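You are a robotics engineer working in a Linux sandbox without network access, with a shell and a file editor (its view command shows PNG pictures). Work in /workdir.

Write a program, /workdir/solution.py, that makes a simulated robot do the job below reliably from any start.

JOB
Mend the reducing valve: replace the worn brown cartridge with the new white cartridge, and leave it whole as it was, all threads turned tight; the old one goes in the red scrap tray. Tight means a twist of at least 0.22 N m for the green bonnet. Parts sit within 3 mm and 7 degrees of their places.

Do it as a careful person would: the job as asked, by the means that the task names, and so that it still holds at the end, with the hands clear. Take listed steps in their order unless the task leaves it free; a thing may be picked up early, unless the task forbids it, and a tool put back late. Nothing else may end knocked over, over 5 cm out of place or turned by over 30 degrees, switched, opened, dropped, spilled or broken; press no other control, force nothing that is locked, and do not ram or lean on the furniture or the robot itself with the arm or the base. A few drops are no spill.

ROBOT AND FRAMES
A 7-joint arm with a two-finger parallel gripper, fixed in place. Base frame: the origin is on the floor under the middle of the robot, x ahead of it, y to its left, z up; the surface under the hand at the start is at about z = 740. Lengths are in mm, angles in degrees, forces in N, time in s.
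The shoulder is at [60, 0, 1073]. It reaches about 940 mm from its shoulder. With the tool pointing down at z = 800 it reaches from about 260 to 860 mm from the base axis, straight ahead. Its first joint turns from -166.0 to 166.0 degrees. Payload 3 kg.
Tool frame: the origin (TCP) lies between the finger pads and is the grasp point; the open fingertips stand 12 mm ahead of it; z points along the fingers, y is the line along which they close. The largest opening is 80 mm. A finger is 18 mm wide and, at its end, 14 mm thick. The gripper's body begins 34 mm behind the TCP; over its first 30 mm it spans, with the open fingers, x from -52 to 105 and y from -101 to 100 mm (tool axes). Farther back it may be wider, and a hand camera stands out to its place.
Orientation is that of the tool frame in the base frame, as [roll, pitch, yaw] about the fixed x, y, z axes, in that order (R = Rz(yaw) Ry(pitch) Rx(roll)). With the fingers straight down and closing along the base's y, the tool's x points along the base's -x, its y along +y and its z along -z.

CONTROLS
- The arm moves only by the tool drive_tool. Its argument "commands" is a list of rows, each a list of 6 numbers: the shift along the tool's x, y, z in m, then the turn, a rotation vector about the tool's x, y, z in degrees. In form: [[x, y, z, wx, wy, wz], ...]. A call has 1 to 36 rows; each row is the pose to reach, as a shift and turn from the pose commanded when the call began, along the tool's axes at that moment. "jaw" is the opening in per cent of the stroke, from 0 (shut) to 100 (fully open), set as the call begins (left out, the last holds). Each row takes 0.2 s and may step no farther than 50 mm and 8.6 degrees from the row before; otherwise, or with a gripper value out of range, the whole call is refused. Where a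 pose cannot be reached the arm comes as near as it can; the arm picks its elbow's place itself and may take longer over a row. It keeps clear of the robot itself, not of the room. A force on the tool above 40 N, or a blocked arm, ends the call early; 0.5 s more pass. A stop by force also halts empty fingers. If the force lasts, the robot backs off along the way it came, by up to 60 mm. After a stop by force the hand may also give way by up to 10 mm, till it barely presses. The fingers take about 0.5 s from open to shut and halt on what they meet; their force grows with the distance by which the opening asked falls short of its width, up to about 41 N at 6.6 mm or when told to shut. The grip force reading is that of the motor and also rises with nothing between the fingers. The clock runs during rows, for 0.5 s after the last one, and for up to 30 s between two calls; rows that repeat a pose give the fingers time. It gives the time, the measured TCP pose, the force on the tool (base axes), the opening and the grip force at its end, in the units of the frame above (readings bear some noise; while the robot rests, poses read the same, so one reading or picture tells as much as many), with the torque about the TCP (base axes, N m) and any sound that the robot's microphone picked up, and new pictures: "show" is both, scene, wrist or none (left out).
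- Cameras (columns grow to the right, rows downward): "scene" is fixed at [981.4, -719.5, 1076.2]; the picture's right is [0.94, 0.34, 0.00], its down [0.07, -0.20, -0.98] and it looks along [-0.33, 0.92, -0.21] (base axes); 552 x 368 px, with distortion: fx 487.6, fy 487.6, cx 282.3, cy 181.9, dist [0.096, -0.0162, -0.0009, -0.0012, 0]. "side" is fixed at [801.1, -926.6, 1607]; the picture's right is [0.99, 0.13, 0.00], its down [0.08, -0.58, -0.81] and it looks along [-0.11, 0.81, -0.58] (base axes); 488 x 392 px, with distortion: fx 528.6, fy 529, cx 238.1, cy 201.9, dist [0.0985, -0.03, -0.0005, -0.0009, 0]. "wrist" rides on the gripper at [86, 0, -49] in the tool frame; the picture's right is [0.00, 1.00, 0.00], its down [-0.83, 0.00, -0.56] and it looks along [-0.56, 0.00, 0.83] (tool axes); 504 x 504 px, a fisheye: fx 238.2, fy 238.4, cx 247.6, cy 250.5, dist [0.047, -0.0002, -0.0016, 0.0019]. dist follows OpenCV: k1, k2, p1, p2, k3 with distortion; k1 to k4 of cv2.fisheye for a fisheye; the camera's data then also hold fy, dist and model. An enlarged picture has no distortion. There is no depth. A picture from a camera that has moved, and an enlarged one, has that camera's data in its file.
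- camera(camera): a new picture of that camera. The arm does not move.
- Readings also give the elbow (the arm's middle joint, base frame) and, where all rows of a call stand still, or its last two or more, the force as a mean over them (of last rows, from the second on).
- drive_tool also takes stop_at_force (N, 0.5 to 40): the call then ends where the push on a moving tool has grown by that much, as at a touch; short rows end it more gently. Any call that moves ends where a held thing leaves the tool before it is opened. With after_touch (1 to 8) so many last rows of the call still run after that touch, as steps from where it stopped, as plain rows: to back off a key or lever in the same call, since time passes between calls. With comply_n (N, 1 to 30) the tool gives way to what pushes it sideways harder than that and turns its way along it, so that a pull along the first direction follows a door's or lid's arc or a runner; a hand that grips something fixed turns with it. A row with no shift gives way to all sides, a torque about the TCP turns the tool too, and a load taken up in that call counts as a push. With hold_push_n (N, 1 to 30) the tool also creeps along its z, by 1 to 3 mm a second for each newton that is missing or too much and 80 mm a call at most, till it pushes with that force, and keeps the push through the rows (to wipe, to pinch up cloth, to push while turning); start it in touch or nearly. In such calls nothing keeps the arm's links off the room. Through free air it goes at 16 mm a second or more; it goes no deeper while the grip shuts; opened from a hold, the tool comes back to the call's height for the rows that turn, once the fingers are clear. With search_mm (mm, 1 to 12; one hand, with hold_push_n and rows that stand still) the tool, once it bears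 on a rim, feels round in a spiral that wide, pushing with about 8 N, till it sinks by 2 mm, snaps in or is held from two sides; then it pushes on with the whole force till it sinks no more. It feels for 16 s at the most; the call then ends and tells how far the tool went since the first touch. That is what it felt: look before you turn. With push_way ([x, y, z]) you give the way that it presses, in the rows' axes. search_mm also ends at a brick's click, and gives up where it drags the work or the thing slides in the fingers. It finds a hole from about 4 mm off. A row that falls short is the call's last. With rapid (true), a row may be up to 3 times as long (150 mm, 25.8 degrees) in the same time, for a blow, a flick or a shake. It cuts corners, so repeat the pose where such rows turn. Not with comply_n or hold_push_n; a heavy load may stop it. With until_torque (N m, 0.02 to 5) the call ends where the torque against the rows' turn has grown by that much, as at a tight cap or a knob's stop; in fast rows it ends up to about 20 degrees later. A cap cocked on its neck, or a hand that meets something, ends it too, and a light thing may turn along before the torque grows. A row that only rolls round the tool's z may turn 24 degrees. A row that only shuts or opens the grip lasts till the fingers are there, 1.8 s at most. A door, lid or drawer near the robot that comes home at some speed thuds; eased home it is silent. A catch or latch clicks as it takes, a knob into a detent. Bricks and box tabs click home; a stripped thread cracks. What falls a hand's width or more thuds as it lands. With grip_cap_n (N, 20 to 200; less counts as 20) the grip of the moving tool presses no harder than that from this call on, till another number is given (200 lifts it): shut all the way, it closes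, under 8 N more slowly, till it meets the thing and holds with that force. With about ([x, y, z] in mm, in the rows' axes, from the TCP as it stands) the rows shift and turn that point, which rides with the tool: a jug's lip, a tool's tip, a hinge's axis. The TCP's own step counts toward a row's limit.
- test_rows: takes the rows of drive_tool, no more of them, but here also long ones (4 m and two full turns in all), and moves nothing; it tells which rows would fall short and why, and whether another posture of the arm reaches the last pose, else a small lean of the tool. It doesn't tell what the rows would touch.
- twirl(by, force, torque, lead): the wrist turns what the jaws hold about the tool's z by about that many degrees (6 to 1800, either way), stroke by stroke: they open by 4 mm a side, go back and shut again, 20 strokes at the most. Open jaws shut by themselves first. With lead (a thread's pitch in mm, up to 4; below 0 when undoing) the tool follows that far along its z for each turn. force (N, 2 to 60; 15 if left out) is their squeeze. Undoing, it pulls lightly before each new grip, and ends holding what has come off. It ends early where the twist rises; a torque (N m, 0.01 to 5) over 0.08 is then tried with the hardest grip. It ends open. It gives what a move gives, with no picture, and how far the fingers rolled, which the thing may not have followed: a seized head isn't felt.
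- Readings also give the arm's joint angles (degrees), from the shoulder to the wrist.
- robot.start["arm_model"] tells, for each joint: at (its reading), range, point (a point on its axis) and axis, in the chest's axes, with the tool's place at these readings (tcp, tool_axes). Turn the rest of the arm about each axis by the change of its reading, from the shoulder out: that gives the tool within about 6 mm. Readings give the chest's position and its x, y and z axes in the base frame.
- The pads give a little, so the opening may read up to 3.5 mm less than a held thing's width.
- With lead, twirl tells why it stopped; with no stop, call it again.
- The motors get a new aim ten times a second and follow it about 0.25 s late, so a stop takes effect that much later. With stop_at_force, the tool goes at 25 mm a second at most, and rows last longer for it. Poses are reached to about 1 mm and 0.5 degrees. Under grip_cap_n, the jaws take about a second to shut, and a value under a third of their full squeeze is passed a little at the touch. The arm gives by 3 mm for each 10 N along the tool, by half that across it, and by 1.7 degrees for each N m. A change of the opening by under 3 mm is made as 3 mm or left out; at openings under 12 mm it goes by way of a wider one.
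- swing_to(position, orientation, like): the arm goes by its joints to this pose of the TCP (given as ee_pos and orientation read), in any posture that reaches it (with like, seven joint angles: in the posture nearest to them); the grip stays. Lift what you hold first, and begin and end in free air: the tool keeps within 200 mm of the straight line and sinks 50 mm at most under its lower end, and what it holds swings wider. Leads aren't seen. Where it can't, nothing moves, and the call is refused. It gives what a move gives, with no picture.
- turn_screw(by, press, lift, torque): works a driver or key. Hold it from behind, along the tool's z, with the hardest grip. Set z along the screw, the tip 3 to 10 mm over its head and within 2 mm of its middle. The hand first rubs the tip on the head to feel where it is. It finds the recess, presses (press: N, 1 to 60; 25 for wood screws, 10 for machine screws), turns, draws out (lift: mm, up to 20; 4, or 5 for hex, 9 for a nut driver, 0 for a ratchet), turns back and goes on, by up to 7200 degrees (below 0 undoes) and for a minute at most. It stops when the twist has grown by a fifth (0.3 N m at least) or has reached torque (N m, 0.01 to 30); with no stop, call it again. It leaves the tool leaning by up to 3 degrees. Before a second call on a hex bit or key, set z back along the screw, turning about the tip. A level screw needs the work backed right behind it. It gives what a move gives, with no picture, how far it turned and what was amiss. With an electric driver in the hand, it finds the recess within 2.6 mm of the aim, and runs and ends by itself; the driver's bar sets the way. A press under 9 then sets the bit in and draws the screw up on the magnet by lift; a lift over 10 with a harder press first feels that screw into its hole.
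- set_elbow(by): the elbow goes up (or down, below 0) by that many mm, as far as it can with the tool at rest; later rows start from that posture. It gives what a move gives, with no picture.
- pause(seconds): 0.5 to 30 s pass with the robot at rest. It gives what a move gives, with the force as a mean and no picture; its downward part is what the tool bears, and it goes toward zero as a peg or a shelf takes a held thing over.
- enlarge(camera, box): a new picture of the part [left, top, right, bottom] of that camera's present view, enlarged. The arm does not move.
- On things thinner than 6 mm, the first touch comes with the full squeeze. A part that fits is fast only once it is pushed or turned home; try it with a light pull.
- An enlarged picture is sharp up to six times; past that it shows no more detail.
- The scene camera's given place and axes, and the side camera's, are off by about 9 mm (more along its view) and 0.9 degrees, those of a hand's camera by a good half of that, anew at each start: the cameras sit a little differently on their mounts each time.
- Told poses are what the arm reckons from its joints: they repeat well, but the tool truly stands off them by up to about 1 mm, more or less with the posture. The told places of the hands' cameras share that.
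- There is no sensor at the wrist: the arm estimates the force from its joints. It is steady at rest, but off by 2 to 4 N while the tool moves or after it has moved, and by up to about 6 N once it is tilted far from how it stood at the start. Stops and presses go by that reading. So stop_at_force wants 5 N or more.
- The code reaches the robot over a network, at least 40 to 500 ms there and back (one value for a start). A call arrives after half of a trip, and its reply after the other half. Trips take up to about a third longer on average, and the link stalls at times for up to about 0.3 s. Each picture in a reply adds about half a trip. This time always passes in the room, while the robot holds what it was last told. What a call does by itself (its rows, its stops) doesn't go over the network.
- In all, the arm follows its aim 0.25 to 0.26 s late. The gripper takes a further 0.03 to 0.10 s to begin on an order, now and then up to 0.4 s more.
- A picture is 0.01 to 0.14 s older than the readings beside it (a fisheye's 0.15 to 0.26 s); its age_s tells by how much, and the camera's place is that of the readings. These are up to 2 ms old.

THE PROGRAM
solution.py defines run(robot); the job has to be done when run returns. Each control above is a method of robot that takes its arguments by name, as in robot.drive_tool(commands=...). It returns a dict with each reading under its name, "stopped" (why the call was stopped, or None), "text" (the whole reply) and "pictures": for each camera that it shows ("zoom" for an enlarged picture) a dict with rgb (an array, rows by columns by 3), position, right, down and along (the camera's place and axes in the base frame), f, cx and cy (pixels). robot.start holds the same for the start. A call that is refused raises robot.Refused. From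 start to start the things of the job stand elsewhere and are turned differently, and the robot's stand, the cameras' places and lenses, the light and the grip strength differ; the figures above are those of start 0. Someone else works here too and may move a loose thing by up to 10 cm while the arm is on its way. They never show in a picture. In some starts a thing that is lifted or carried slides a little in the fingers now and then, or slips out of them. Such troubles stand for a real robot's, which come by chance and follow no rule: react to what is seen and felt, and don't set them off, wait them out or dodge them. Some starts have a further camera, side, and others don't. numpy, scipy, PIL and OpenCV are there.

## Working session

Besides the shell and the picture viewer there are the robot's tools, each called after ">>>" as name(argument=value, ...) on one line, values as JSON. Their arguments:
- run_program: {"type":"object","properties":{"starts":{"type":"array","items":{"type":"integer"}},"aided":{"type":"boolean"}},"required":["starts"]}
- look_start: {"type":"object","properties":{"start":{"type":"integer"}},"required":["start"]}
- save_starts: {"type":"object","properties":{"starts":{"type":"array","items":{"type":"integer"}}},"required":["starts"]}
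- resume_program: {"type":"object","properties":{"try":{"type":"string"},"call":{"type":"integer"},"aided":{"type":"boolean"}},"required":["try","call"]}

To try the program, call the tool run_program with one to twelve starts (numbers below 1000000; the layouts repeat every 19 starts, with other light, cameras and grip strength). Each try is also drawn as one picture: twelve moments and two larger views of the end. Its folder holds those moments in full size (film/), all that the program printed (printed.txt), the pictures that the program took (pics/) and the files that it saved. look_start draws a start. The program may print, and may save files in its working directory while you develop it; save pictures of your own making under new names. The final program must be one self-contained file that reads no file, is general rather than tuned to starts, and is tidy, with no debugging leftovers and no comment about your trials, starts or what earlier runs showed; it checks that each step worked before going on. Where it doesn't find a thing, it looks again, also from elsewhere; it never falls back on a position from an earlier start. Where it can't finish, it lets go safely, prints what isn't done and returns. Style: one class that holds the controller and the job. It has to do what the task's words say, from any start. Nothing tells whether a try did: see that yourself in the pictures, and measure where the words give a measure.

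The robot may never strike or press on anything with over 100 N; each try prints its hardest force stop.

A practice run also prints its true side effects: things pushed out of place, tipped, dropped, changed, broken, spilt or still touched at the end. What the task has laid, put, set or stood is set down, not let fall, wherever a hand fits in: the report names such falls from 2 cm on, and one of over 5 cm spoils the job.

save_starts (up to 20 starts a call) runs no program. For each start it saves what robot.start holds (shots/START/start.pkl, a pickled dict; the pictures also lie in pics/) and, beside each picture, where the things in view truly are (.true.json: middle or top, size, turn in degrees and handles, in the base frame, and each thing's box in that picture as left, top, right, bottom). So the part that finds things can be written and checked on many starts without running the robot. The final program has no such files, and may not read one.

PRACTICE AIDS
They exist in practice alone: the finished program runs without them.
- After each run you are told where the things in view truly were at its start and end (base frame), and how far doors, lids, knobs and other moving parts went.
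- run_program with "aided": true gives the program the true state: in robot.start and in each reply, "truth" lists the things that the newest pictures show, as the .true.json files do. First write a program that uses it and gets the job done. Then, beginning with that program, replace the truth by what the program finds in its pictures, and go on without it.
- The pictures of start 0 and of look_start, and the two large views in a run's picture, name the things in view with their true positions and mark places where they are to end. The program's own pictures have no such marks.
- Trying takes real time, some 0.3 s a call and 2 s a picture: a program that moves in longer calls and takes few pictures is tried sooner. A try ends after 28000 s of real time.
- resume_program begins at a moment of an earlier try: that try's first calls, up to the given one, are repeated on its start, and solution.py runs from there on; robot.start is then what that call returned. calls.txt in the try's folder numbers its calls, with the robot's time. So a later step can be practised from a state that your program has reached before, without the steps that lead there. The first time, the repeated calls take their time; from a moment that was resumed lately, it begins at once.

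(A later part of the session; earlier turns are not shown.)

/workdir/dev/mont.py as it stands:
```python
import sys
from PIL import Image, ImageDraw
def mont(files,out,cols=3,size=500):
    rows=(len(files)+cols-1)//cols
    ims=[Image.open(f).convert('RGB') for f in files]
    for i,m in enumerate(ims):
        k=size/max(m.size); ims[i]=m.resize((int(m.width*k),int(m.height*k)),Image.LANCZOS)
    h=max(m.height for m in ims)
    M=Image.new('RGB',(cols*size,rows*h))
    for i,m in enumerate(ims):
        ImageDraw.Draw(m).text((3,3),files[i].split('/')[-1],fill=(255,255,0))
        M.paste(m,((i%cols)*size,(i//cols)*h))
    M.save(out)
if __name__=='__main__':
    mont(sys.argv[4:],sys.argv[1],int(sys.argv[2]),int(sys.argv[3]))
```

```bash
cd /workdir; sed -n 900,1325p src.py
```

```text
                self.survey()
            if self.apart(self.valve, before) > 3:
                raise RuntimeError('the valve has been moved')
            self.travel(*pose)

    # ---- finding parts

    def sightings(self, views, part):
        """Points on the table or the valve that show the part's colour, the likeliest first."""
        levels = 0.6 * min(part.height, 2 * part.radius + 10) + np.array([0, 25, 55])
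        charts = np.array([self.chart(views, part.colour, level, 7) for level in levels]) * self.table
        charts[1:] *= 0.8 * (self.apart(self.grid, self.valve) < 130)
        known = [(*other.foot[:2], other.radius) for other in self.placed()]
        if self.first_views is None:
            charts *= 0.1 + self.chart(views, 'dark', 22, 14)
            known = self.obstacles()[:, :3]
        else:
            usual = np.array([self.chart(self.first_views, part.colour, level, 7) for level in levels])
            usual[:, self.apart(self.grid, self.spare_place) < 70] = 0
            charts = np.maximum(charts - 1.2 * usual, 0.1 * charts)
        taken = np.zeros_like(self.table)
        for post in np.array(known):
            taken |= self.apart(self.grid, post) < post[2] + 8
        charts[:, taken] *= 0.1
        points = []
        while len(points) < 4 and charts.max() > 0.02:
            level = charts.max(axis=(1, 2)).argmax()
            points.append(self.point(self.peak(charts[level])[0], levels[level]))
            charts[:, self.apart(self.grid, points[-1]) < 20 + part.size / 2] = 0
        return points

    def examine(self, part, middle):
        """(score, foot, axis) of the part, from a close look at a point; standing where it should counts extra."""
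        views = self.look_round(middle, part.size + 55, max(part.size / 2 + 40, 60))
        score, foot, axis = self.any_pose(views, part, middle)
        if abs(foot[2] - self.floor) < 2.5 and self.slope(axis) < 5:
            return score + 0.1, self.point(foot), UP
        if self.apart(middle, self.valve) < 5 and part.name not in ('new', 'worn', 'bonnet'):
            self.measure_valve(views)
        return score + 0.1 * self.on_seat(part, foot, axis), foot, axis

    def find(self, part, views=None):
        """Search for a part: where it should be, then wherever its colour shows and on top of the valve."""
        best = (0, None, UP) if part.hint is None else self.examine(part, part.hint)
        self.shaken |= best[0] < SURE
        for lookout, enough in zip(LOOKOUTS, (SURE, SURE - 0.04, SURE - 0.08)):
            points = self.sightings(views or self.survey(lookout), part) if best[0] < SURE else []
            for point in [*points[:2], self.point(self.valve, part.seat + part.height / 2), *points[2:]]:
                if best[0] < SURE:
                    best = max(best, self.examine(part, point), key=lambda pose: pose[0])
            if best[0] >= enough:
                part.foot, part.axis, part.hint = *best[1:], None
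                return
            views = part.hint = None
        raise LookupError(f'the {part.label} was not found')

    def confirm(self, part, yaw, lean=0.0):
        """Correct a loose part's place by a look from right above; it counts as lost if it is not there."""
        for _ in range(3):
            middle = part.foot + part.axis * part.height / 2
            self.hover(middle + (part.size / 2 + 35) * UP, yaw, lean, min(part.width + PLAY + 10, 80))
            foot, score = self.locate([self.zoom(middle, part.size + 40)], part, part.foot, part.axis)
            if score < 0.27:
                part.foot, part.hint = None, middle
                raise RuntimeError(f'the {part.label} is not at its place')
            moved, part.foot = self.apart(foot, part.foot), foot
            if moved < 4:
                return

    def take_stock(self):
        """After a bump, look where the valve and the tray are, and the one loose part that is tall: the bonnet."""
        self.bumped, bonnet = False, self.parts['bonnet']
        views = self.survey()
        if bonnet.foot is not None:
            bonnet.foot = None
            bonnet.hint = next(iter(self.sightings(views, bonnet)), None)

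    def on_seat(self, part, foot, axis):
        over = foot[2] - self.floor - part.seat
        aside, slope = (4, 9) if part.fit == 'push' else (2.8, 5)  # the cartridge is levelled as it is pressed home
        return (self.apart(foot + axis * part.height / 2, self.valve) < aside and self.slope(axis) < slope
                and -2.5 < over < (2.5 if part.fit == 'loose' else part.entry))

    def astray(self, part):
        """Whether a loose part is anywhere but in its place: the tray for the worn one, else upright on the board."""
        middle = part.foot + part.axis * part.height / 2
        if part.name == 'worn':
            return self.apart(middle, self.tray) > 45 or part.foot[2] + self.underside(part, part.axis) > self.floor + 9
        return self.slope(part.axis) > 5 or part.foot[2] > self.floor + 2.5 or self.apart(middle, self.valve) < 70

    # ---- handling parts

    def take(self, part, grasp):
        """Sink over a part whose pose is known, feeling for what may be in the way, and grip it."""
        foot, axis, pos, yaw, lean = part.foot, part.axis, part.foot + grasp.offset, grasp.yaw, grasp.lean
        self.hover(pos, yaw, lean, grasp.opening)
        self.line_up(self.pos, yaw, lean)
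        above, part.foot, part.hint = self.pos[2], None, foot + axis * part.height / 2
        self.bumped = self.lower(pos[2], slow=4 if grasp.rating > 4 and not lean else 200) and self.pos[2] > pos[2] + 3
        if self.bumped or not self.grip(part, grasp.width if grasp.square else None):
            self.jaws(grasp.opening)
            self.rise(above - self.pos[2], step=8)
            raise RuntimeError(f'the fingers missed the {part.label}')
        rot, part.hint, part.missed, self.snapped = self.tool_axes(yaw, lean), None, [], False
        tilt = self.nearest_turn(lean + grasp.square * self.heading((axis @ self.axes(yaw))[::-2]), 0)
        # Square jaws centre the part and turn its axis into their plane.
        foot, axis = np.array([foot + grasp.sweep * rot[:, 1] - self.tcp, axis]) @ rot * [1, not grasp.square, 1]
        self.hold = Record(foot=foot, axis=axis / np.linalg.norm(axis), lean=tilt, origin=(pos, yaw, lean),
                           proper=grasp.proper and abs(tilt) < 5)

    def pick(self, part):
        """Take a loose part up, from wherever it lies; a taller one that is in the way is taken first."""
        posts = self.obstacles(skip=part)
        grasp = self.best_grasp(part, posts)
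        if part.name in EITHER_WAY_UP and self.slope(part.axis) > 60:
            flipped = Record(**{**vars(part), 'foot': part.foot + part.height * part.axis, 'axis': -part.axis})
            other = self.best_grasp(flipped, posts)
            if other.rating > grasp.rating:
                grasp, part.foot, part.axis = other, flipped.foot, flipped.axis
        for other in self.placed() if grasp.rating < -10 else ():
            if (other.height > part.size and other.name != 'worn' and self.apart(other.foot, part.foot) < BERTH
                    and self.best_grasp(part, posts[self.apart(posts, other.foot) > 1]).rating > grasp.rating + 10):
                self.crowded = part
                return self.pick(other)
        for aside, sweep in OFF_CENTRE if grasp.room < 2 else ():
            grasp = max(grasp, self.best_grasp(part, posts, aside, sweep), key=lambda grasp: grasp.rating)
        if grasp.rating == -np.inf:
            raise LookupError(f'the {part.label} lies out of reach')
        part.missed.append(np.array([grasp.yaw, grasp.lean]))
        on_valve = self.apart(part.foot, self.valve) < 25 and part.foot[2] > self.floor + 50
        if not on_valve:
            self.confirm(part, grasp.yaw, grasp.lean)
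        screwed = (part.fit == 'thread' and self.on_seat(part, part.foot, part.axis)
                   and part.foot[2] < self.floor + part.seat + THREAD - 1.5)
        self.take(part, grasp)
        if screwed:
            self.unscrew()
        self.rise(22, step=2 if on_valve else 8)
        if on_valve:
            self.rise(self.carry_pose(self.point(self.valve, self.stack_top() + 16), self.yaw, self.lean)[0][2]
                      - self.pos[2], step=8)

    def pull_off(self, part):
        """Take the topmost part off the valve."""
        self.hover(self.point(self.valve, self.stack_top() + 42), self.azimuth(self.valve) + 45, 0, part.width + PLAY)
        self.check_valve()
        self.stack.pop()
        part.foot, part.axis = self.point(self.valve, part.seat), UP
        self.pick(part)

    def set_down(self, ground, yaw, lean):
        """Lower the held part onto that point until it touches, and let go."""
        part, (pos, *_) = self.held, self.carry_pose(ground, yaw, lean)
        self.hover(pos + 35 * UP, yaw, lean)
        if not self.lower(pos[2] - 18, slow=28) or self.pos[2] > pos[2] + SLIDE:
            self.bumped = True
            self.rise(50)
            raise RuntimeError(f'the {part.label} found no level ground')
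        self.release()
        self.rise(ground[2] + part.size + 25 - self.pos[2], step=12)
        if self.slope(self.tool_axes(yaw, lean) @ self.hold.axis) > 4:
            part.hint = ground + min(part.height, 2 * part.radius) / 2 * UP
        else:
            part.foot, part.axis = ground, UP
            self.confirm(part, yaw, lean)

    def standing_lean(self, ground):
        """The lean that brings the held part nearest to upright with the hand clear of the ground."""
        for lean in np.linspace(np.clip(self.hold.lean, -65, 45), 0, 30):
            pos = self.carry_pose(ground, 0, lean)[0]
            pos[2] = max(pos[2], ground[2] + FINGERTIP + 2)
            if self.clearance(pos, 0, lean, self.opening, np.zeros((0, 4))) > 10:
                break
        slope = self.hold.lean - lean
        topples = 25 < abs(slope) < 90 and self.held.height > 2.5 * self.held.radius
        return self.hold.lean - 90 * np.sign(slope) if topples else lean

    def room_at(self, ground, lean, posts):
        """(room, yaw) of the best way to set the held part down on that point."""
        def room(yaw, lean, loaded=False):
            reached = self.reachable(pos, yaw, lean)
            return self.clearance(pos, yaw, lean, self.opening + PLAY, posts, loaded) if reached else -np.inf

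        best, slope = (-np.inf, 0), self.hold.lean - lean
        for yaw in self.azimuth(ground) + np.array(sorted(range(-90, 181, 15), key=lambda turn: abs(turn - 45))):
            pos = self.carry_pose(ground, yaw, lean)[0]
            pos[2] = max(pos[2], ground[2] + FINGERTIP + 5)
            gap = room(yaw, lean, loaded=True)
            if gap > best[0] and abs(slope) > 25:   # left lying, it has to be taken again from the side of its top
                same, opposite = (min(LEANS), max(LEANS))[::1 if slope > 0 else -1]
                gap = min(gap, max(3, room(yaw, same), room(yaw - 180, opposite), room(yaw + 180, opposite)))
            best = (gap, yaw) if gap > best[0] else best
            if best[0] >= 16:
                break
        return best

    def park(self):
        """Stand the held part on a bare spot near the valve, where it is in the way of no other."""
        part, new, posts = self.held, self.parts['new'], self.obstacles()
        lean = self.standing_lean(self.point(self.valve))
        spread = part.radius if self.hold.proper else part.size / 2 + 15
        places, room = self.grid[::5, ::5].reshape(-1, 2), self.room[::5, ::5].ravel()
        usable = (np.abs(self.apart(places, SHOULDER) - 560) < REACH - 570) & (room > part.radius + 8)
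        if self.crowded and self.crowded.foot is not None:
            usable &= self.apart(places, self.crowded.foot) > BERTH
        places, room = places[usable], room[usable]
        apart = (self.apart(places[:, None], posts) - posts[:, 2]).min(1) - spread
        cost = self.apart(places, self.valve) - 2 * np.minimum(room - spread, 45) - 2 * np.minimum(apart, 45)
        best = (2, None, None)
        for place in [places[index] for index in np.argsort(cost) if apart[index] > 10]:
            room, yaw = self.room_at(self.point(place), lean, posts)
            if room > best[0] and not self.hold.proper:  # it has to be taken again, with upright fingers
                grasp = self.best_grasp(Record(**{**vars(part), 'foot': self.point(place), 'axis': UP}), posts)
                room = min(room, max(3, grasp.rating + 6))
            if room > best[0] and new.foot is not None:
                around = np.vstack([self.obstacles(skip=new), [*place, part.radius, self.floor + part.height]])
                ratings = [self.best_grasp(new, some).rating for some in (around, around[:-1])]
                room -= 3 * (ratings[1] - ratings[0])
            best = (room, place, yaw) if room > best[0] else best
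            if best[0] >= 16:
                break
        if best[1] is None:
            raise RuntimeError(f'there is no room to set the {part.label} down')
        room, self.room = self.room, self.room * (self.apart(self.grid, best[1]) > 40)  # shunned if it fails
        self.set_down(self.point(best[1]), best[2], lean)
        self.room, self.shaken, self.crowded = room, True, None

    def scrap(self):
        """Put the held part into the tray, with a look at where that is before and after."""
        self.look_at_tray()
        posts, ground = self.obstacles(), self.point(self.tray, 4)
        lean = self.standing_lean(self.point(self.tray, -26))
        self.set_down(ground, self.room_at(ground, lean, posts[self.apart(posts, ground) > 1])[1], lean)
        self.look_at_tray()

    def stroke(self, turn, step=20.0, **options):
        """Turn the held bonnet, following its thread; a positive turn undoes it."""
        shares = np.arange(1, np.ceil(abs(turn) / step) + 1) / np.ceil(abs(turn) / step)
        return self.drive([(self.pos + share * turn / 360 * PITCH * UP, self.yaw + share * turn, 0.0)
                           for share in [*shares, 1]], **options)

    def regrip(self, yaw):
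        """Take the bonnet on its thread again at another yaw; gives the place that it draws the hand to."""
        bonnet, height = self.held, self.pos[2]
        self.release()
        self.follow([[*self.valve, height, turn, 0] for turn in (self.yaw, yaw)])
        if not self.grip(bonnet, bonnet.width):
            bonnet.hint = self.point(self.valve, bonnet.seat + bonnet.height / 2)
            self.jaws(bonnet.width + PLAY)
            raise RuntimeError('the fingers missed the bonnet on its thread')
        return self.tcp[:2]

    def recentre(self, gripped):
        """Half a turn carries the hand round the thread's axis, which thus lies midway."""
        self.valve = self.valve + 0.5 * ((gripped + self.tcp[:2]) / 2 - self.valve)

    def unscrew(self):
        """Turn the bonnet until it lifts off."""
        for done in range(210, int(THREAD / PITCH + 2) * 360, 210):
            gripped, ease = self.regrip(self.azimuth(self.valve) - 60), 30 * (done == 210)
            if ease and not self.stroke(ease, step=3) or not self.stroke(210 - ease):
                break
            height = self.pos[2]
            if done < THREAD / PITCH * 360:
                self.recentre(gripped)
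            elif self.lower(height + 10, force=8, slow=0):
                self.go([*self.pos[:2], height])
            else:
                return
        self.let_go()
        raise RuntimeError('the bonnet does not come off its thread')

    def screw_home(self, left):
        """Turn the bonnet down, by about that many degrees; tell whether the twist showed it to be tight."""
        idle = [0.0]
        for _ in range(12):
            first = self.azimuth(self.valve) + 150
            gripped, fast = self.regrip(first), np.clip(left - 80, 0, 210)
            free = not fast or self.stroke(-fast, until_torque=FIRM)
            idle += [self.reading['moment'][2]] * free
            free = free and (fast == 210 or self.stroke(fast - 210, step=3, until_torque=TWIST))
            left -= first - self.yaw
            if free:
                self.recentre(gripped)
                continue
            twists = [0.0]
            while len(twists) <= 12 and twists[-1] < FIRM:
                self.stroke(-1.5)
                twists.append(self.reading['moment'][2] - np.median(idle))
            if twists[-1] >= FIRM or np.mean(twists[-6:]) > TWIST:
                return True
        return False

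    def seat(self, part):
        """Lower the held part onto the valve and let go once it is guided; after a miss, try a little aside."""
        yaw, over = self.azimuth(self.valve) + 45, self.stack_top()
        self.travel(*self.carry_pose(self.point(self.valve, over + 16), yaw))
        self.check_valve()
        aim = self.valve + self.spring_offset * (part.name == 'cup')
        # The thread and the snap draw their parts in hard, so those are let go just short of them.
        depth, force = {'loose': (5, 7), 'push': (12, 25), 'thread': (-2 * THREAD, 7), 'snap': (-3, 20)}[part.fit]
        for aside in ((0, 0), (1.5, 0), (-1.5, 0), (0, 1.5), (0, -1.5)):
            if abs(self.reading['finger_gap'] - self.opening) > 2:  # it has turned in the fingers
                self.hold.proper = False
                break
            self.look_at_hold(pushed=any(aside))
            self.line_up(*self.carry_pose(self.point(aim + self.axes(yaw)[:2, :2] @ aside, over + 5), yaw))
            home = self.carry_pose(self.point(aim, part.seat), yaw)[0][2]
            self.lower(home - depth, force, slow=100)
            if self.tcp[2] < home + part.entry:
                gripped = self.opening
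                for play in (5, PLAY):  # the fingers guide it while it sinks
                    self.jaws(gripped + play)
                part.hint = self.point(aim, part.seat + part.height / 2 + THREAD * (part.fit == 'thread'))
                return
            self.rise(self.carry_pose(self.point(aim, over + 16), yaw)[0][2] - self.pos[2], step=4)
        self.park()
        raise RuntimeError(f'the {part.label} did not go onto the valve')

    def press(self, part):
        """Push a part home with the fingertips, the cartridge crosswise on its flange; tell whether it is down."""
        face, opening, cross = (FLANGE, 35, 90) if part.fit == 'push' else (part.height, 0, 0)
        home, over = self.point(self.valve, part.seat + face + FINGERTIP), part.foot[2] - self.floor - part.seat
        for force, turn in ((28, 0), (34, cross), (39, 0)):
            self.hover(home + (over + 15) * UP, self.azimuth(self.valve) + 45 + turn, opening=opening)
            self.line_up(self.pos, self.yaw, 0.0)
            self.lower(home[2] - 16, force, slow=over + 20, step=1.2)
            over = self.tcp[2] - home[2]
            self.rise(10)
            if abs(over) < 1.2 and (turn if cross else self.snapped):
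                break
        return abs(over) < 2

    def secure(self, part):
        """Make fast a part that sits on its seat, and count it as fitted."""
        middle, over = self.point(self.valve, part.seat + part.height / 2), part.foot[2] - self.floor - part.seat
        self.spring_offset = part.foot[:2] + part.axis[:2] * part.height - self.valve
        done = part.fit in ('loose', 'thread') or self.press(part)
        if part.fit == 'thread':
            part.foot, part.axis = self.point(self.valve, part.seat + over), UP
            self.take(part, self.best_grasp(part, self.obstacles(skip=part)))
            done = self.screw_home(THREAD / PITCH * 360 * (over > THREAD - 2))
            self.release()
            score, foot, _ = self.examine(part, middle)
            done = done and score > 0.35 and foot[2] < self.floor + part.seat + 2.5
        part.foot, part.hint = None, None if done else middle
        if not done:
            raise RuntimeError(f'the {part.label} is not home')
        self.stack.append(part)
        self.shaken = False

    # ---- the job

    def step(self):
        """Do what the state of things asks for next; tell whether there was anything left to do."""
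        worn, top = self.parts['worn'], self.stack[-1] if self.stack else None
        missing = [self.parts[name] for name in ['new'] + ABOVE_CARTRIDGE][len(self.stack):]
        due = missing[0] if missing and worn not in self.stack else None
        loose = [part for part in self.parts.values() if part not in self.stack and part is not self.held]
        lost = [part for part in loose if part.foot is None]
        astray = [part for part in self.placed() if self.astray(part)]
        unsure = self.shaken and top and top.name in WOBBLY  # it has to be seen again before it is covered
        if self.bumped:
            self.take_stock()
        elif self.held is worn:
            self.scrap()
        elif self.held:
            self.seat(due) if self.held is due and self.hold.proper and not lost and not unsure else self.park()
        elif lost:
            self.find(lost[0])
        elif due and self.on_seat(due, due.foot, due.axis) and not (unsure and due.fit == 'thread'):
            self.secure(due)
        elif astray:
            self.shaken = True
            self.pick(max(astray, key=lambda part: part.foot[2]))
        elif worn in self.stack:
            self.pull_off(top)
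        elif unsure:
            self.stack.pop().hint = self.point(self.valve, top.seat + top.height / 2)
        elif due:
            self.pick(due)
        else:
            return False
        return True

    def work(self):
        """Take the valve apart and put it together again, one step after the other and over setbacks."""
        setbacks = 0
        for _ in range(200):
            try:
                if not self.step():
                    return
            except (RuntimeError, self.robot.Refused) as setback:
                print(f'Setback: {setback}.')
                self.shaken, setbacks = True, setbacks + 1
                if setbacks > 19:
                    raise
        raise RuntimeError('the job makes no headway')

    def withdraw(self):
        """Put what is still held back where it came from, and lift the hand clear."""
        try:
            if self.held:
                self.hover(*self.hold.origin)
                self.let_go()
            self.rise(self.floor + 280 - self.pos[2])
        except (RuntimeError, self.robot.Refused) as failure:
            print(f'The hand could not be lifted clear: {failure}.')

    def run(self):
        try:
            self.explore()
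            self.work()
            print('Done: the new cartridge is in, the valve is whole and tight, and the worn one is in the tray.')
        except Exception as failure:
            left = [part.label for part in self.parts.values() if (part in self.stack) == (part.name == 'worn')]
            print(f'Not done, as {failure}. Not yet in place: {", ".join(left)}.')
        self.withdraw()


def run(robot):
    ValveRepair(robot).run()
```

```bash
cd /workdir; ls runs/057_start152 | head -80; cat runs/057_start152/log.txt | tail -60; cat dev/pose.py; cat dev/debug.py; cat dev/build.sh
```

```text
calls.txt
e025_new.pkl
e207_new.pkl
e222_new.pkl
e229_new.pkl
e235_new.pkl
e242_new.pkl
e250_new.pkl
e265_new.pkl
e272_new.pkl
e278_new.pkl
e285_new.pkl
e292_new.pkl
e309_new.pkl
e316_new.pkl
e322_new.pkl
e328_new.pkl
e335_new.pkl
f025_pose_new.jpg
f027_body.jpg
f041_knob.jpg
f043_body.jpg
f058_scale.jpg
f060_body.jpg
f104_bonnet.jpg
f106_body.jpg
f119_cup.jpg
f121_body.jpg
f134_spring.jpg
f136_body.jpg
f150_slip.jpg
f152_body.jpg
f167_worn.jpg
f172_new.jpg
f186_new.jpg
f188_new.jpg
f207_pose_new.jpg
f222_pose_new.jpg
f229_pose_new.jpg
f235_pose_new.jpg
f242_pose_new.jpg
f250_pose_new.jpg
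f265_pose_new.jpg
f272_pose_new.jpg
f278_pose_new.jpg
f285_pose_new.jpg
f292_pose_new.jpg
f309_pose_new.jpg
f316_pose_new.jpg
f322_pose_new.jpg
f328_pose_new.jpg
f335_pose_new.jpg
film
film.png
log.txt
pics
printed.txt
s214_new.pkl
s257_new.pkl
s301_new.pkl
solution.py
186  413  locate new 1 [525.2 163.  748.8] shift [ 0.2  0.5 -0. ] score 0.78 true [526. 164. 749.] tilt 0 ERR [-0.8 -1.  -0.2]
186  413 PICK new
188  417  locate new 1 [525.3 163.6 748.8] shift [ 0.1  0.6 -0. ] score 0.82 true [526. 164. 749.] tilt 0 ERR [-0.7 -0.4 -0.2]
188  417  take new [525.3 163.6 796.8] rating 11.7 room 12.0 yaw 94 lean 0 w 13.0 open 33 sq 1 pr 1
194  426  grip new True 13.0 32.2 F [0.3, -2.2, 2.1] off [ 0.1  0.  -0.7] q [-16.1, 26.6, 31.0, 136.0, -33.3, 24.4, -51.5]
194  426   holds [ 0.   0.  47.3] [ 0.  0. -1.] lean 0 True
197  433 DROP new [729.8 177.2 890.1] d 38
198  434 LET_GO
200  436 FIND new
200  436 EXAMINE new [729.8 177.2 774.8]
207  447  pose new at [729.8 177.2 774.8] -> [726.4 198.4 809.1] slope 132 head -142 score 0.16 true [681.  76. 734.] tilt 71 ERR [ 30.2 110.6  36. ] cpu 6.6
207  447 SURVEY
214  470  sightings new [652.5  72.5 780. ] [697.5  82.5 780. ] [642.5   5.  780. ] [830. 215. 780.] true [681.  76. 734.] tilt 71
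214  470 EXAMINE new [652.5  72.5 780. ]
222  487  pose new at [652.5  72.5 780. ] -> [697.7  79.1 795.5] slope 107 head -161 score 0.19 true [681.  76. 734.] tilt 71 ERR [-6.8 -4.8 32. ] cpu 6.7
222  487 EXAMINE new [697.5  82.5 780. ]
229  504  pose new at [697.5  82.5 780. ] -> [698.8  78.3 825.3] slope 178 head -152 score 0.16 true [681.  76. 734.] tilt 71 ERR [16.9  1.8 39.1] cpu 6.8
229  504 EXAMINE new [761.3 156.5 828.8]
235  520  pose new at [761.3 156.5 828.8] -> [752.5 151.2 835.4] slope 45 head 42 score 0.19 true [681.  76. 734.] tilt 71 ERR [85.3 87.6 91.7] cpu 6.7
235  520 EXAMINE new [642.5   5.  780. ]
242  538  pose new at [642.5   5.  780. ] -> [640.2  15.4 742.9] slope 31 head -7 score 0.28 true [681.  76. 734.] tilt 71 ERR [-27.6 -62.1   2.1] cpu 6.9
242  538 EXAMINE new [830. 215. 780.]
250  560  pose new at [830. 215. 780.] -> [818.  249.3 802.5] slope 132 head -134 score 0.20 true [681.  76. 734.] tilt 71 ERR [123.5 159.3  29.7] cpu 6.6
250  560 SURVEY
257  582  sightings new [655.   77.5 780. ] [647.5 812.5 780. ] [702.5  77.5 780. ] [630. 755. 780.] true [681.  76. 734.] tilt 71
257  582 EXAMINE new [655.   77.5 780. ]
265  602  pose new at [655.   77.5 780. ] -> [664.7  67.  822. ] slope 177 head -66 score 0.17 true [681.  76. 734.] tilt 71 ERR [-15.8 -10.1  35.8] cpu 6.9
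265  602 EXAMINE new [647.5 812.5 780. ]
272  626  pose new at [647.5 812.5 780. ] -> [644.2 804.3 799. ] slope 135 head -134 score 0.11 true [681.  76. 734.] tilt 71 ERR [-49.7 715.1  24.4] cpu 5.0
272  626 EXAMINE new [761.3 156.5 828.8]
278  644  pose new at [761.3 156.5 828.8] -> [752.1 151.2 834.8] slope 45 head 42 score 0.19 true [681.  76. 734.] tilt 71 ERR [84.9 87.5 91.3] cpu 6.9
278  644 EXAMINE new [702.5  77.5 780. ]
285  662  pose new at [702.5  77.5 780. ] -> [702.5  75.1 826.1] slope 168 head 146 score 0.17 true [681.  76. 734.] tilt 71 ERR [17.1  2.  40.1] cpu 6.9
285  662 EXAMINE new [630. 755. 780.]
292  686  pose new at [630. 755. 780.] -> [639.7 774.9 827.8] slope 135 head -135 score 0.12 true [681.  76. 734.] tilt 71 ERR [-54.1 685.9  52.8] cpu 6.1
292  686 SURVEY
301  711  sightings new [652.5  72.5 780. ] [697.5  82.5 780. ] [780.  192.5 835. ] [642.5   5.  780. ] true [681.  76. 734.] tilt 71
301  711 EXAMINE new [652.5  72.5 780. ]
309  730  pose new at [652.5  72.5 780. ] -> [657.8  68.8 816.3] slope 174 head 66 score 0.17 true [681.  76. 734.] tilt 71 ERR [-22.   -4.6  30. ] cpu 7.1
309  730 EXAMINE new [697.5  82.5 780. ]
316  747  pose new at [697.5  82.5 780. ] -> [700.6  79.5 825.8] slope 169 head -174 score 0.17 true [681.  76. 734.] tilt 71 ERR [14.5  3.  39.8] cpu 7.1
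316  747 EXAMINE new [761.3 156.5 828.8]
322  763  pose new at [761.3 156.5 828.8] -> [744.9 130.9 863.1] slope 137 head 40 score 0.18 true [681.  76. 734.] tilt 71 ERR [77.3 66.1 87.1] cpu 7.2
322  763 EXAMINE new [780.  192.5 835. ]
328  779  pose new at [780.  192.5 835. ] -> [806.6 177.2 879.2] slope 167 head -158 score 0.18 true [681.  76. 734.] tilt 71 ERR [120.3  99.1  93.2] cpu 6.8
328  779 EXAMINE new [642.5   5.  780. ]
335  797  pose new at [642.5   5.  780. ] -> [641.3  14.1 744.2] slope 30 head -5 score 0.26 true [681.  76. 734.] tilt 71 ERR [-26.6 -63.    3.4] cpu 7.7
335  797 !! in find LookupError the new cartridge was not found
339  811 worn true [546. 302. 753.] tilt 0
339  811 new true [681.  76. 734.] tilt 71
339  811 slip true [776. -75. 749.] tilt 0
339  811 spring true [663.  12. 749.] tilt 0
339  811 cup true [826. -25. 749.] tilt 0
339  811 bonnet true [600. 112. 749.] tilt 0
339  811 scale true [738.   1. 749.] tilt 0
339  811 knob true [640.  58. 749.] tilt 0
339  811 body true [762. 157. 749.] tilt 0
339  811 tray true [547. 301. 749.] tilt 0
339  811 leaflet true [775. 432. 749.] tilt 0 (old)
339  811 END real 710 cpu 139
import sys,glob,pickle,time; sys.path.insert(0,'/workdir'); sys.path.insert(0,'/workdir/dev')
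from off import *
J=mk(0)
def loadex(f):
    d=pickle.load(open(f,'rb')); j=J
    j.mount,j.grey,j.floor,j.eye,j.sight,j.valve=[d[k] for k in('mount','grey','floor','eye','sight','valve')]
    j.stack=[j.parts[n] for n in d['stack']]
    j.table=np.unpackbits(d['table']).reshape(j.grid.shape[:2])>0 if 'table' in d else np.ones(j.grid.shape[:2],bool)
    return j,d,j.parts[d['part']]
def overlay(j,views,part,foot,axis,size=400):
    ims=[]
    for view in views:
        im=view.rgb.copy(); axes=j.frame(axis); P,_=j.outline(view,part,foot,axes)
        if len(P):
            for u in j.project(view,foot+P@axes.T)[::2]: cv2.circle(im,(int(u[0]*16),int(u[1]*16)),12,(0,255,255),-1,cv2.LINE_AA,4)
        ims.append(cv2.resize(im,(size,size),interpolation=cv2.INTER_AREA))
    return np.hstack(ims)
if __name__=='__main__':
    ims=[]
    for f in sum([sorted(glob.glob(a)) for a in sys.argv[1:]],[]):
        j,d,p=loadex(f); t0=time.time(); sc,foot,axis=j.any_pose(d['views'],p,d['middle']); T=d['truth']
        err=foot+axis*p.height/2-T['centre']
        print(f.split('runs/')[-1],'old %.2f new %.2f slope %.0f/%d'%(d['result'][0],sc,j.slope(axis),T['tilt']),'err',err,'off',np.round(np.array(T['centre'])-d['middle']),'t %.1f'%(time.time()-t0),flush=True)
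        ims.append(overlay(j,d['views'],p,foot,axis,300))
    if len(ims)%2: ims.append(ims[0]*0)
    cv2.imwrite('/workdir/pics/m.png',np.vstack([np.hstack(ims[i:i+2]) for i in range(0,len(ims),2)][:7])[...,::-1])


import time as _t, traceback as _tb, pickle as _pk
np.set_printoptions(precision=1,suppress=True,linewidth=200)
TN=dict(worn='worn brown cartridge',new='white cartridge',slip='blue slip ring',spring='steel spring',cup='brass spring cup',bonnet='green bonnet',scale='yellow scale ring',knob='red setting knob',body='reducing valve body',tray='red scrap tray',leaflet='leaflet')
class Spy:
    def __init__(s,r,log):
        s.r=r; s.start=r.start; s.Refused=r.Refused; s.T={}; s.n=0; s.log=log; s.t=0; s.fresh=set(); s.last=None
    def __getattr__(s,name):
        f=getattr(s.r,name)
        def g(**kw):
            o=f(**kw); s.n+=1; s.t=o.get('time',s.t)
            if o.get('truth'): s.fresh=set()
            for t in o.get('truth') or []:
                if 'centre' not in t: continue
                old=s.T.get(t['name']); s.T[t['name']]=t; s.fresh.add(t['name'])
                if old and t['name'] in (TN['body'],TN['tray'],TN['leaflet']) and (np.abs(np.subtract(old['centre'],t['centre'])).max()>1 or abs(old['yaw']-t['yaw'])>1): s.log('!! MOVED',t['name'],old['centre'],old['yaw'],t['centre'],t['yaw'])
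            heard=[l for l in o['text'].split('\n') if 'heard' in l or 'out of reach' in l]
            if name=='drive_tool' and (o['stopped'] or heard or 'until_torque' in kw):
                s.log('   drive',{k:v for k,v in kw.items() if k!='commands'},len(kw['commands']),o['ee_pos'],o['orientation'],'F',o['force'],'M',o['moment'],'gap',o['finger_gap'],o['finger_force'],(o['stopped'] or '')[8:75],heard)
            return o
        return g
def _slim(v): return Record(**{k:x for k,x in vars(v).items() if k not in('lab','edges','stripes')})
class Debug(ValveRepair):
    def __init__(s,robot):
        s.f=open('log.txt','w'); s.k=0
        super().__init__(Spy(robot,s.log))
    def log(s,*a): print('%3d %4.0f'%(s.robot.n,s.robot.t),*a,file=s.f,flush=True)
    def tr(s,name):
        t=s.robot.T.get(TN[name])
        if not t: return None
        return np.array([*t['centre'][:2],t['foot_top_z'][0]]),t['tilt'],TN[name] in s.robot.fresh
    def trs(s,name,est=None):
        t=s.tr(name)
        if t is None: return ''
        return 'true %s tilt %s%s'%(t[0],t[1],'' if t[2] else ' (old)')+('' if est is None else ' ERR %s'%(est-t[0]))
    def est(s,part,foot,axis):
        return np.array([*(foot+axis*part.height/2)[:2],foot[2]+s.underside(part,axis)])
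    def fit(s,views,profiles,pose,*a,**k):
        v,sc=super().fit(views,profiles,pose,*a,**k)
        s.lastfit=(views,profiles,pose(v),sc); return v,sc
    def keep(s,tag):
        views,profiles,(foot,axes,mount),sc=s.lastfit
        ims=[]
        for i,view in enumerate(views):
            im=view.rgb.copy(); P,_=s.outline(view,profiles,foot,axes)
            if len(P):
                for u in s.project(view,foot+P@axes.T,mount)[::2]: cv2.circle(im,(int(u[0]*16),int(u[1]*16)),12,(0,255,255),-1,cv2.LINE_AA,4)
            ims.append(cv2.resize(im,(500,500)))
        cv2.imwrite('f%03d_%s.jpg'%(s.robot.n,tag),np.hstack(ims)[...,::-1])
    def solve_mount(s,views):
        ok=super().solve_mount(views); s.log('mount',s.mount,ok,'score %.2f'%s.lastfit[3],s.trs('body',s.point(s.valve))); return ok
    def calibrate(s):
        r=super().calibrate(); s.log('calibrated',r,'floor %.1f'%s.floor); return r
    def locate(s,views,profiles,foot,axis=UP,*a,**k):
        r=super().locate(views,profiles,foot,axis,*a,**k)
        names=[n for n,p in s.parts.items() if p is profiles] or ['body']
        e=r[0] if names[0]=='body' else s.est(s.parts[names[0]],r[0],axis)
        s.log(' locate',names[0],len(views),r[0],'shift',r[0]-foot,'score %.2f'%r[1],s.trs(names[0],e)); s.keep(names[0]); return r
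    def any_pose(s,views,part,middle):
        t0=_t.process_time(); sc,foot,axis=r=super().any_pose(views,part,middle)
        s.log(' pose',part.name,'at',middle,'->',foot,'slope %.0f head %.0f score %.2f'%(s.slope(axis),s.heading(axis),sc),s.trs(part.name,s.est(part,foot,axis)),'cpu %.1f'%(_t.process_time()-t0))
        s.lastfit=(views,part,(foot,s.frame(axis),None),sc); s.keep('pose_'+part.name)
        _pk.dump(dict(views=[_slim(v) for v in views],part=part.name,middle=middle,mount=s.mount,grey=s.grey,floor=s.floor,eye=s.eye,sight=s.sight,truth=s.robot.T.get(TN[part.name]),fresh=TN[part.name] in s.robot.fresh,result=r,T=dict(s.robot.T),valve=s.valve,table=np.packbits(s.table),stack=[p.name for p in s.stack]),open('e%03d_%s.pkl'%(s.robot.n,part.name),'wb'))
        return r
    def sightings(s,views,part):
        r=super().sightings(views,part); s.log(' sightings',part.name,*r,s.trs(part.name))
        if s.first_views is not None: _pk.dump(dict(views=views,first=s.first_views,part=part.name,mount=s.mount,grey=s.grey,floor=s.floor,eye=s.eye,sight=s.sight,T=dict(s.robot.T),valve=s.valve,table=s.table,feet={n:p.foot for n,p in s.parts.items()}),open('s%03d_%s.pkl'%(s.robot.n,part.name),'wb'))
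        return r
    def look_at_hold(s,*a,**k):
        h=s.hold.foot.copy(); part=s.held
        try: r=super().look_at_hold(*a,**k)
        finally:
            v=s.lastfit[0][0]; s.keep('hold_'+part.name); f,ax=s.held_pose(v.pos,v.rot)
            s.log(' hold',part.name,h,'->',s.hold.foot,'score %.2f'%s.lastfit[3],'gap',s.reading['finger_gap'],s.trs(part.name,s.est(part,f,ax)))
        return r
    def grip(s,part,width):
        r=super().grip(part,width); s.log(' grip',part.name,r,s.reading['finger_gap'],s.reading['finger_force'],'F',s.reading['force'],'off',s.tcp-s.pos,'q',s.reading['joint angles']); return r
    def stroke(s,turn,*a,**k):
        r=super().stroke(turn,*a,**k); s.log('  stroke',round(turn),r,'F',s.reading['force'],'M',s.reading['moment'],'off',s.tcp-s.pos); return r
    def take(s,part,g):
        s.log(' take',part.name,part.foot+g.offset,'rating %.1f room %.1f yaw %.0f lean %.0f w %.1f open %.0f sq %d pr %d'%(g.rating,g.room,g.yaw,g.lean,g.width,g.opening,g.square,g.proper))
        super().take(part,g); s.log('  holds',s.hold.foot,s.hold.axis,'lean %.0f'%s.hold.lean,s.hold.proper)
def _wrap(name):
    def w(s,*a,**k):
        s.log(name.upper(),*[x.name if isinstance(x,Record) and hasattr(x,'name') else np.round(x,1) for x in a if not isinstance(x,(list,tuple)) and x is not None])
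        try: return getattr(ValveRepair,name)(s,*a,**k)
        except Exception as e:
            s.log('!! in',name,type(e).__name__,e)
            if not isinstance(e,RuntimeError) and type(e) is not LookupError: s.log(_tb.format_exc())
            raise
    setattr(Debug,name,w)
for _n in ('pull_off','find','examine','pick','set_down','seat','secure','park','scrap','survey','take_stock','measure_valve','let_go','press'):
    if hasattr(ValveRepair,_n): _wrap(_n)
JOB=Debug
def run(robot):
    t0=_t.time(); j=JOB(robot)
    try: j.run()
    except Exception: j.log(_tb.format_exc()); print('EXC',_tb.format_exc()[-120:]); j.robot.pause(seconds=2); j.robot.camera(camera='wrist'); j.robot.camera(camera='scene'); [j.log(n,j.trs(n)) for n in TN]
    if len(j.stack)<7 or 'worn' in [p.name for p in j.stack]: j.robot.pause(seconds=2); j.robot.camera(camera='wrist'); j.robot.camera(camera='scene'); [j.log(n,j.trs(n)) for n in TN]
    j.log('END real %.0f cpu %.0f'%(_t.time()-t0,_t.process_time()))
#!/bin/bash
cd /workdir; if [ "$1" = final ]; then cp src.py solution.py; else cat src.py dev/debug.py $1 > solution.py; fi; python3 -m py_compile solution.py && echo built
```

```bash
cd /workdir; python3 dev/mont.py pics/m.png 1 1200 runs/057_start152/f222_pose_new.jpg runs/057_start152/f229_pose_new.jpg 2>&1 | tail -3; python3 - <<'E'
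import cv2
a=[cv2.imread('/workdir/runs/057_start152/'+f) for f in ('f222_pose_new.jpg','f229_pose_new.jpg')]
import numpy as np
cv2.imwrite('/workdir/pics/m.png',np.vstack(a))
E
```

```text
(no output)
```

View /workdir/pics/m.png

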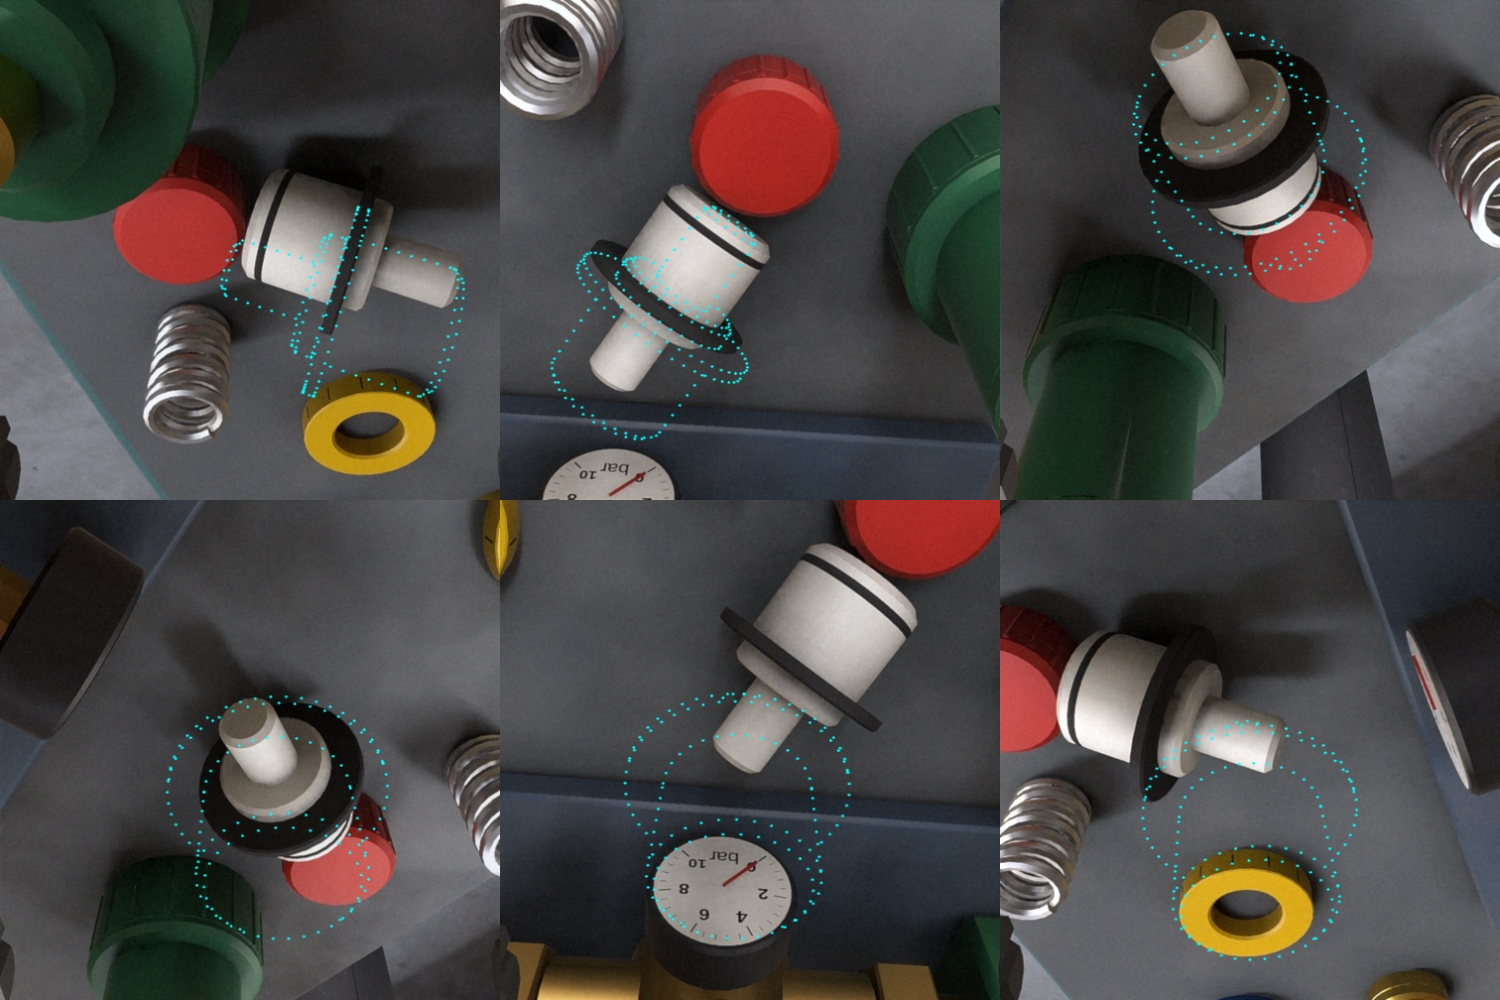

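```bash
cd /workdir; grep -n "knob" runs/057_start152/log.txt | head; python3 dev/pose.py runs/057_start152/e222_new.pkl runs/057_start152/e229_new.pkl runs/057_start152/e265_new.pkl runs/057_start152/e285_new.pkl; nproc; ls runs/*/e*.pkl | wc -l
```

```text
8: 25   55 PULL_OFF knob
10: 27   67 PICK knob
11: 27   67  take knob [760.8 156.2 916.3] rating 12.0 room 12.0 yaw 58 lean 0 w 33.0 open 53 sq 1 pr 1
12: 32   76  grip knob True 33.1 31.6 F [0.9, -1.3, 1.2] off [0.7 0.1 0.6] q [1.6, 40.3, 14.1, 83.6, -10.6, 57.5, -39.6]
18: 41   97  locate knob 1 [675.7  63.1 748.8] shift [ 0.7  0.6 -0. ] score 0.80 true [676.  63. 749.] tilt 0 ERR [-0.3  0.1 -0.2]
157:339  811 knob true [640.  58. 749.] tilt 0
2
2779Traceback (most recent call last):
  File "/workdir/dev/pose.py", line 3, in <module>
    J=mk(0)
      ^^
NameError: name 'mk' is not defined
```

```bash
cd /workdir; cat dev/off.py; grep -ln "def mk" dev/*.py; cat dev/y9.py; cat dev/slips.py
```

```text
"""Offline state of an unaided run, from its pictures. load(run, valve_xy)"""
import sys,pickle,json,glob,os; sys.path.insert(0,'/workdir')
import numpy as np, src, cv2
from src import *
np.set_printoptions(precision=1,suppress=True,linewidth=200)
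def pic(run,name):
    p=json.load(open(f'{run}/pics/{name}.json')); p['rgb']=cv2.imread(f'{run}/pics/{name}.png')[...,::-1]; return p
def zoom(j,run,n,centre,gap=80):
    p=pic(run,'%03d_zoom'%n); j.reading['finger_gap']=gap
    return j.prepare(j.view(p,p['f']/np.linalg.norm(centre-np.array(p['position']))))
def load(run):
    class R: start=pickle.load(open('/workdir/shots/%s/start.pkl'%run.split('start')[-1],'rb'))
    j=ValveRepair(R()); j.reading=dict(j.reading); j.reading['finger_gap']=0
    names=[os.path.basename(f)[:-5] for f in sorted(glob.glob(run+'/pics/*.json'))]
    views=[j.view(pic(run,n)) for n in [n for n in names if 'wrist' in n][1:4]]
    j.valve=j.spot_valve(views)
    zs=[zoom(j,run,int(n[:3]),j.point(j.valve,138)) for n in [n for n in names if 'zoom' in n][:4]]
    print('mount',j.solve_mount(zs),j.mount,j.valve)
    j.map_board(views); j.spot_tray(views); j.map_valve(views); j.first_views=views
    return j
def draw(j,views,part,foot,axis,out):
    ims=[]
    for view in views:
        im=view.rgb.copy(); axes=j.frame(axis); P,_=j.outline(view,part,foot,axes)
        if len(P):
            for u in j.project(view,foot+P@axes.T)[::2]: cv2.circle(im,(int(u[0]*16),int(u[1]*16)),12,(0,255,255),-1,cv2.LINE_AA,4)
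        ims.append(cv2.resize(im,(500,500)))
    cv2.imwrite(out,np.hstack(ims)[...,::-1])
dev/fitdev.py
class Drop(Debug):
    """Dev harness: lets small parts fall once, beside the valve, as they are brought to it."""
    def __init__(s,robot):
        super().__init__(robot); s.rng=np.random.default_rng(int(abs(np.sum(robot.start['joint angles']))*1000)); s.left={'slip','spring','cup','scale','knob','new'}; s.stuck=0
    def seat(s,part):
        if part.name in s.left:
            s.left.remove(part.name); r=s.rng
            xy=s.valve+s.axes(r.uniform(0,360))[:2,0]*r.uniform(25,80)
            s.hover(*s.carry_pose(s.point(xy,s.stack_top()+16),s.azimuth(s.valve)+45))
            s.log('DROP',part.name,s.pos,'d %.0f'%s.apart(xy,s.valve))
            s.jaws(s.opening+10); s.held=part; s.reading['finger_gap']=0; s.let_go()
            raise RuntimeError('harness drop')
        super().seat(part)
    def work(s):
        row=0
        for _ in range(400):
            try:
                if not s.step(): return
            except RuntimeError as e:
                row=0 if 'harness' in str(e) else row+1; s.shaken=True
                if row>6: raise
JOB=Drop
import glob,re,sys,numpy as np
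n=0
for f in sorted(glob.glob('runs/*/log.txt')):
    r=f.split('/')[1]
    if r<'026' or r[:3] in('056',): continue
    L=open(f).read().split('\n')
    if any('DROP' in l for l in L): continue
    n+=1; body=None
    for i,l in enumerate(L):
        m=re.search(r'mount .*true \[(.*?)\]',l)
        if m: body=np.array(m.group(1).split(),float)
        if 'held thing left' in l:
            p=np.array(re.search(r'\[([-\d., ]+)\]',l).group(1).split(','),float)
            what=[x for x in L[i:i+4] if 'slipped' in x]
            what=what[0].split('the ')[-1].replace(' slipped','') if what else '?'
            t=[x for x in L[i+1:i+60] if re.search(r' take |SECURE',x)]
            if t and ' take ' in t[0]:
                q=np.array(re.search(r'\[(.*?)\]',t[0]).group(1).split(),float); d='lands d=%.0f z=%.0f'%(np.linalg.norm(q[:2]-body[:2]),q[2]-749)+' '+' '.join(t[0].split(']')[1].split()[:4])
            else: d=t[0][8:40] if t else 'none'
            print(r,what,'| slip d=%.0f h=%.0f |'%(np.linalg.norm(p[:2]-body[:2]),p[2]-749),d)
print(n,'runs')
```

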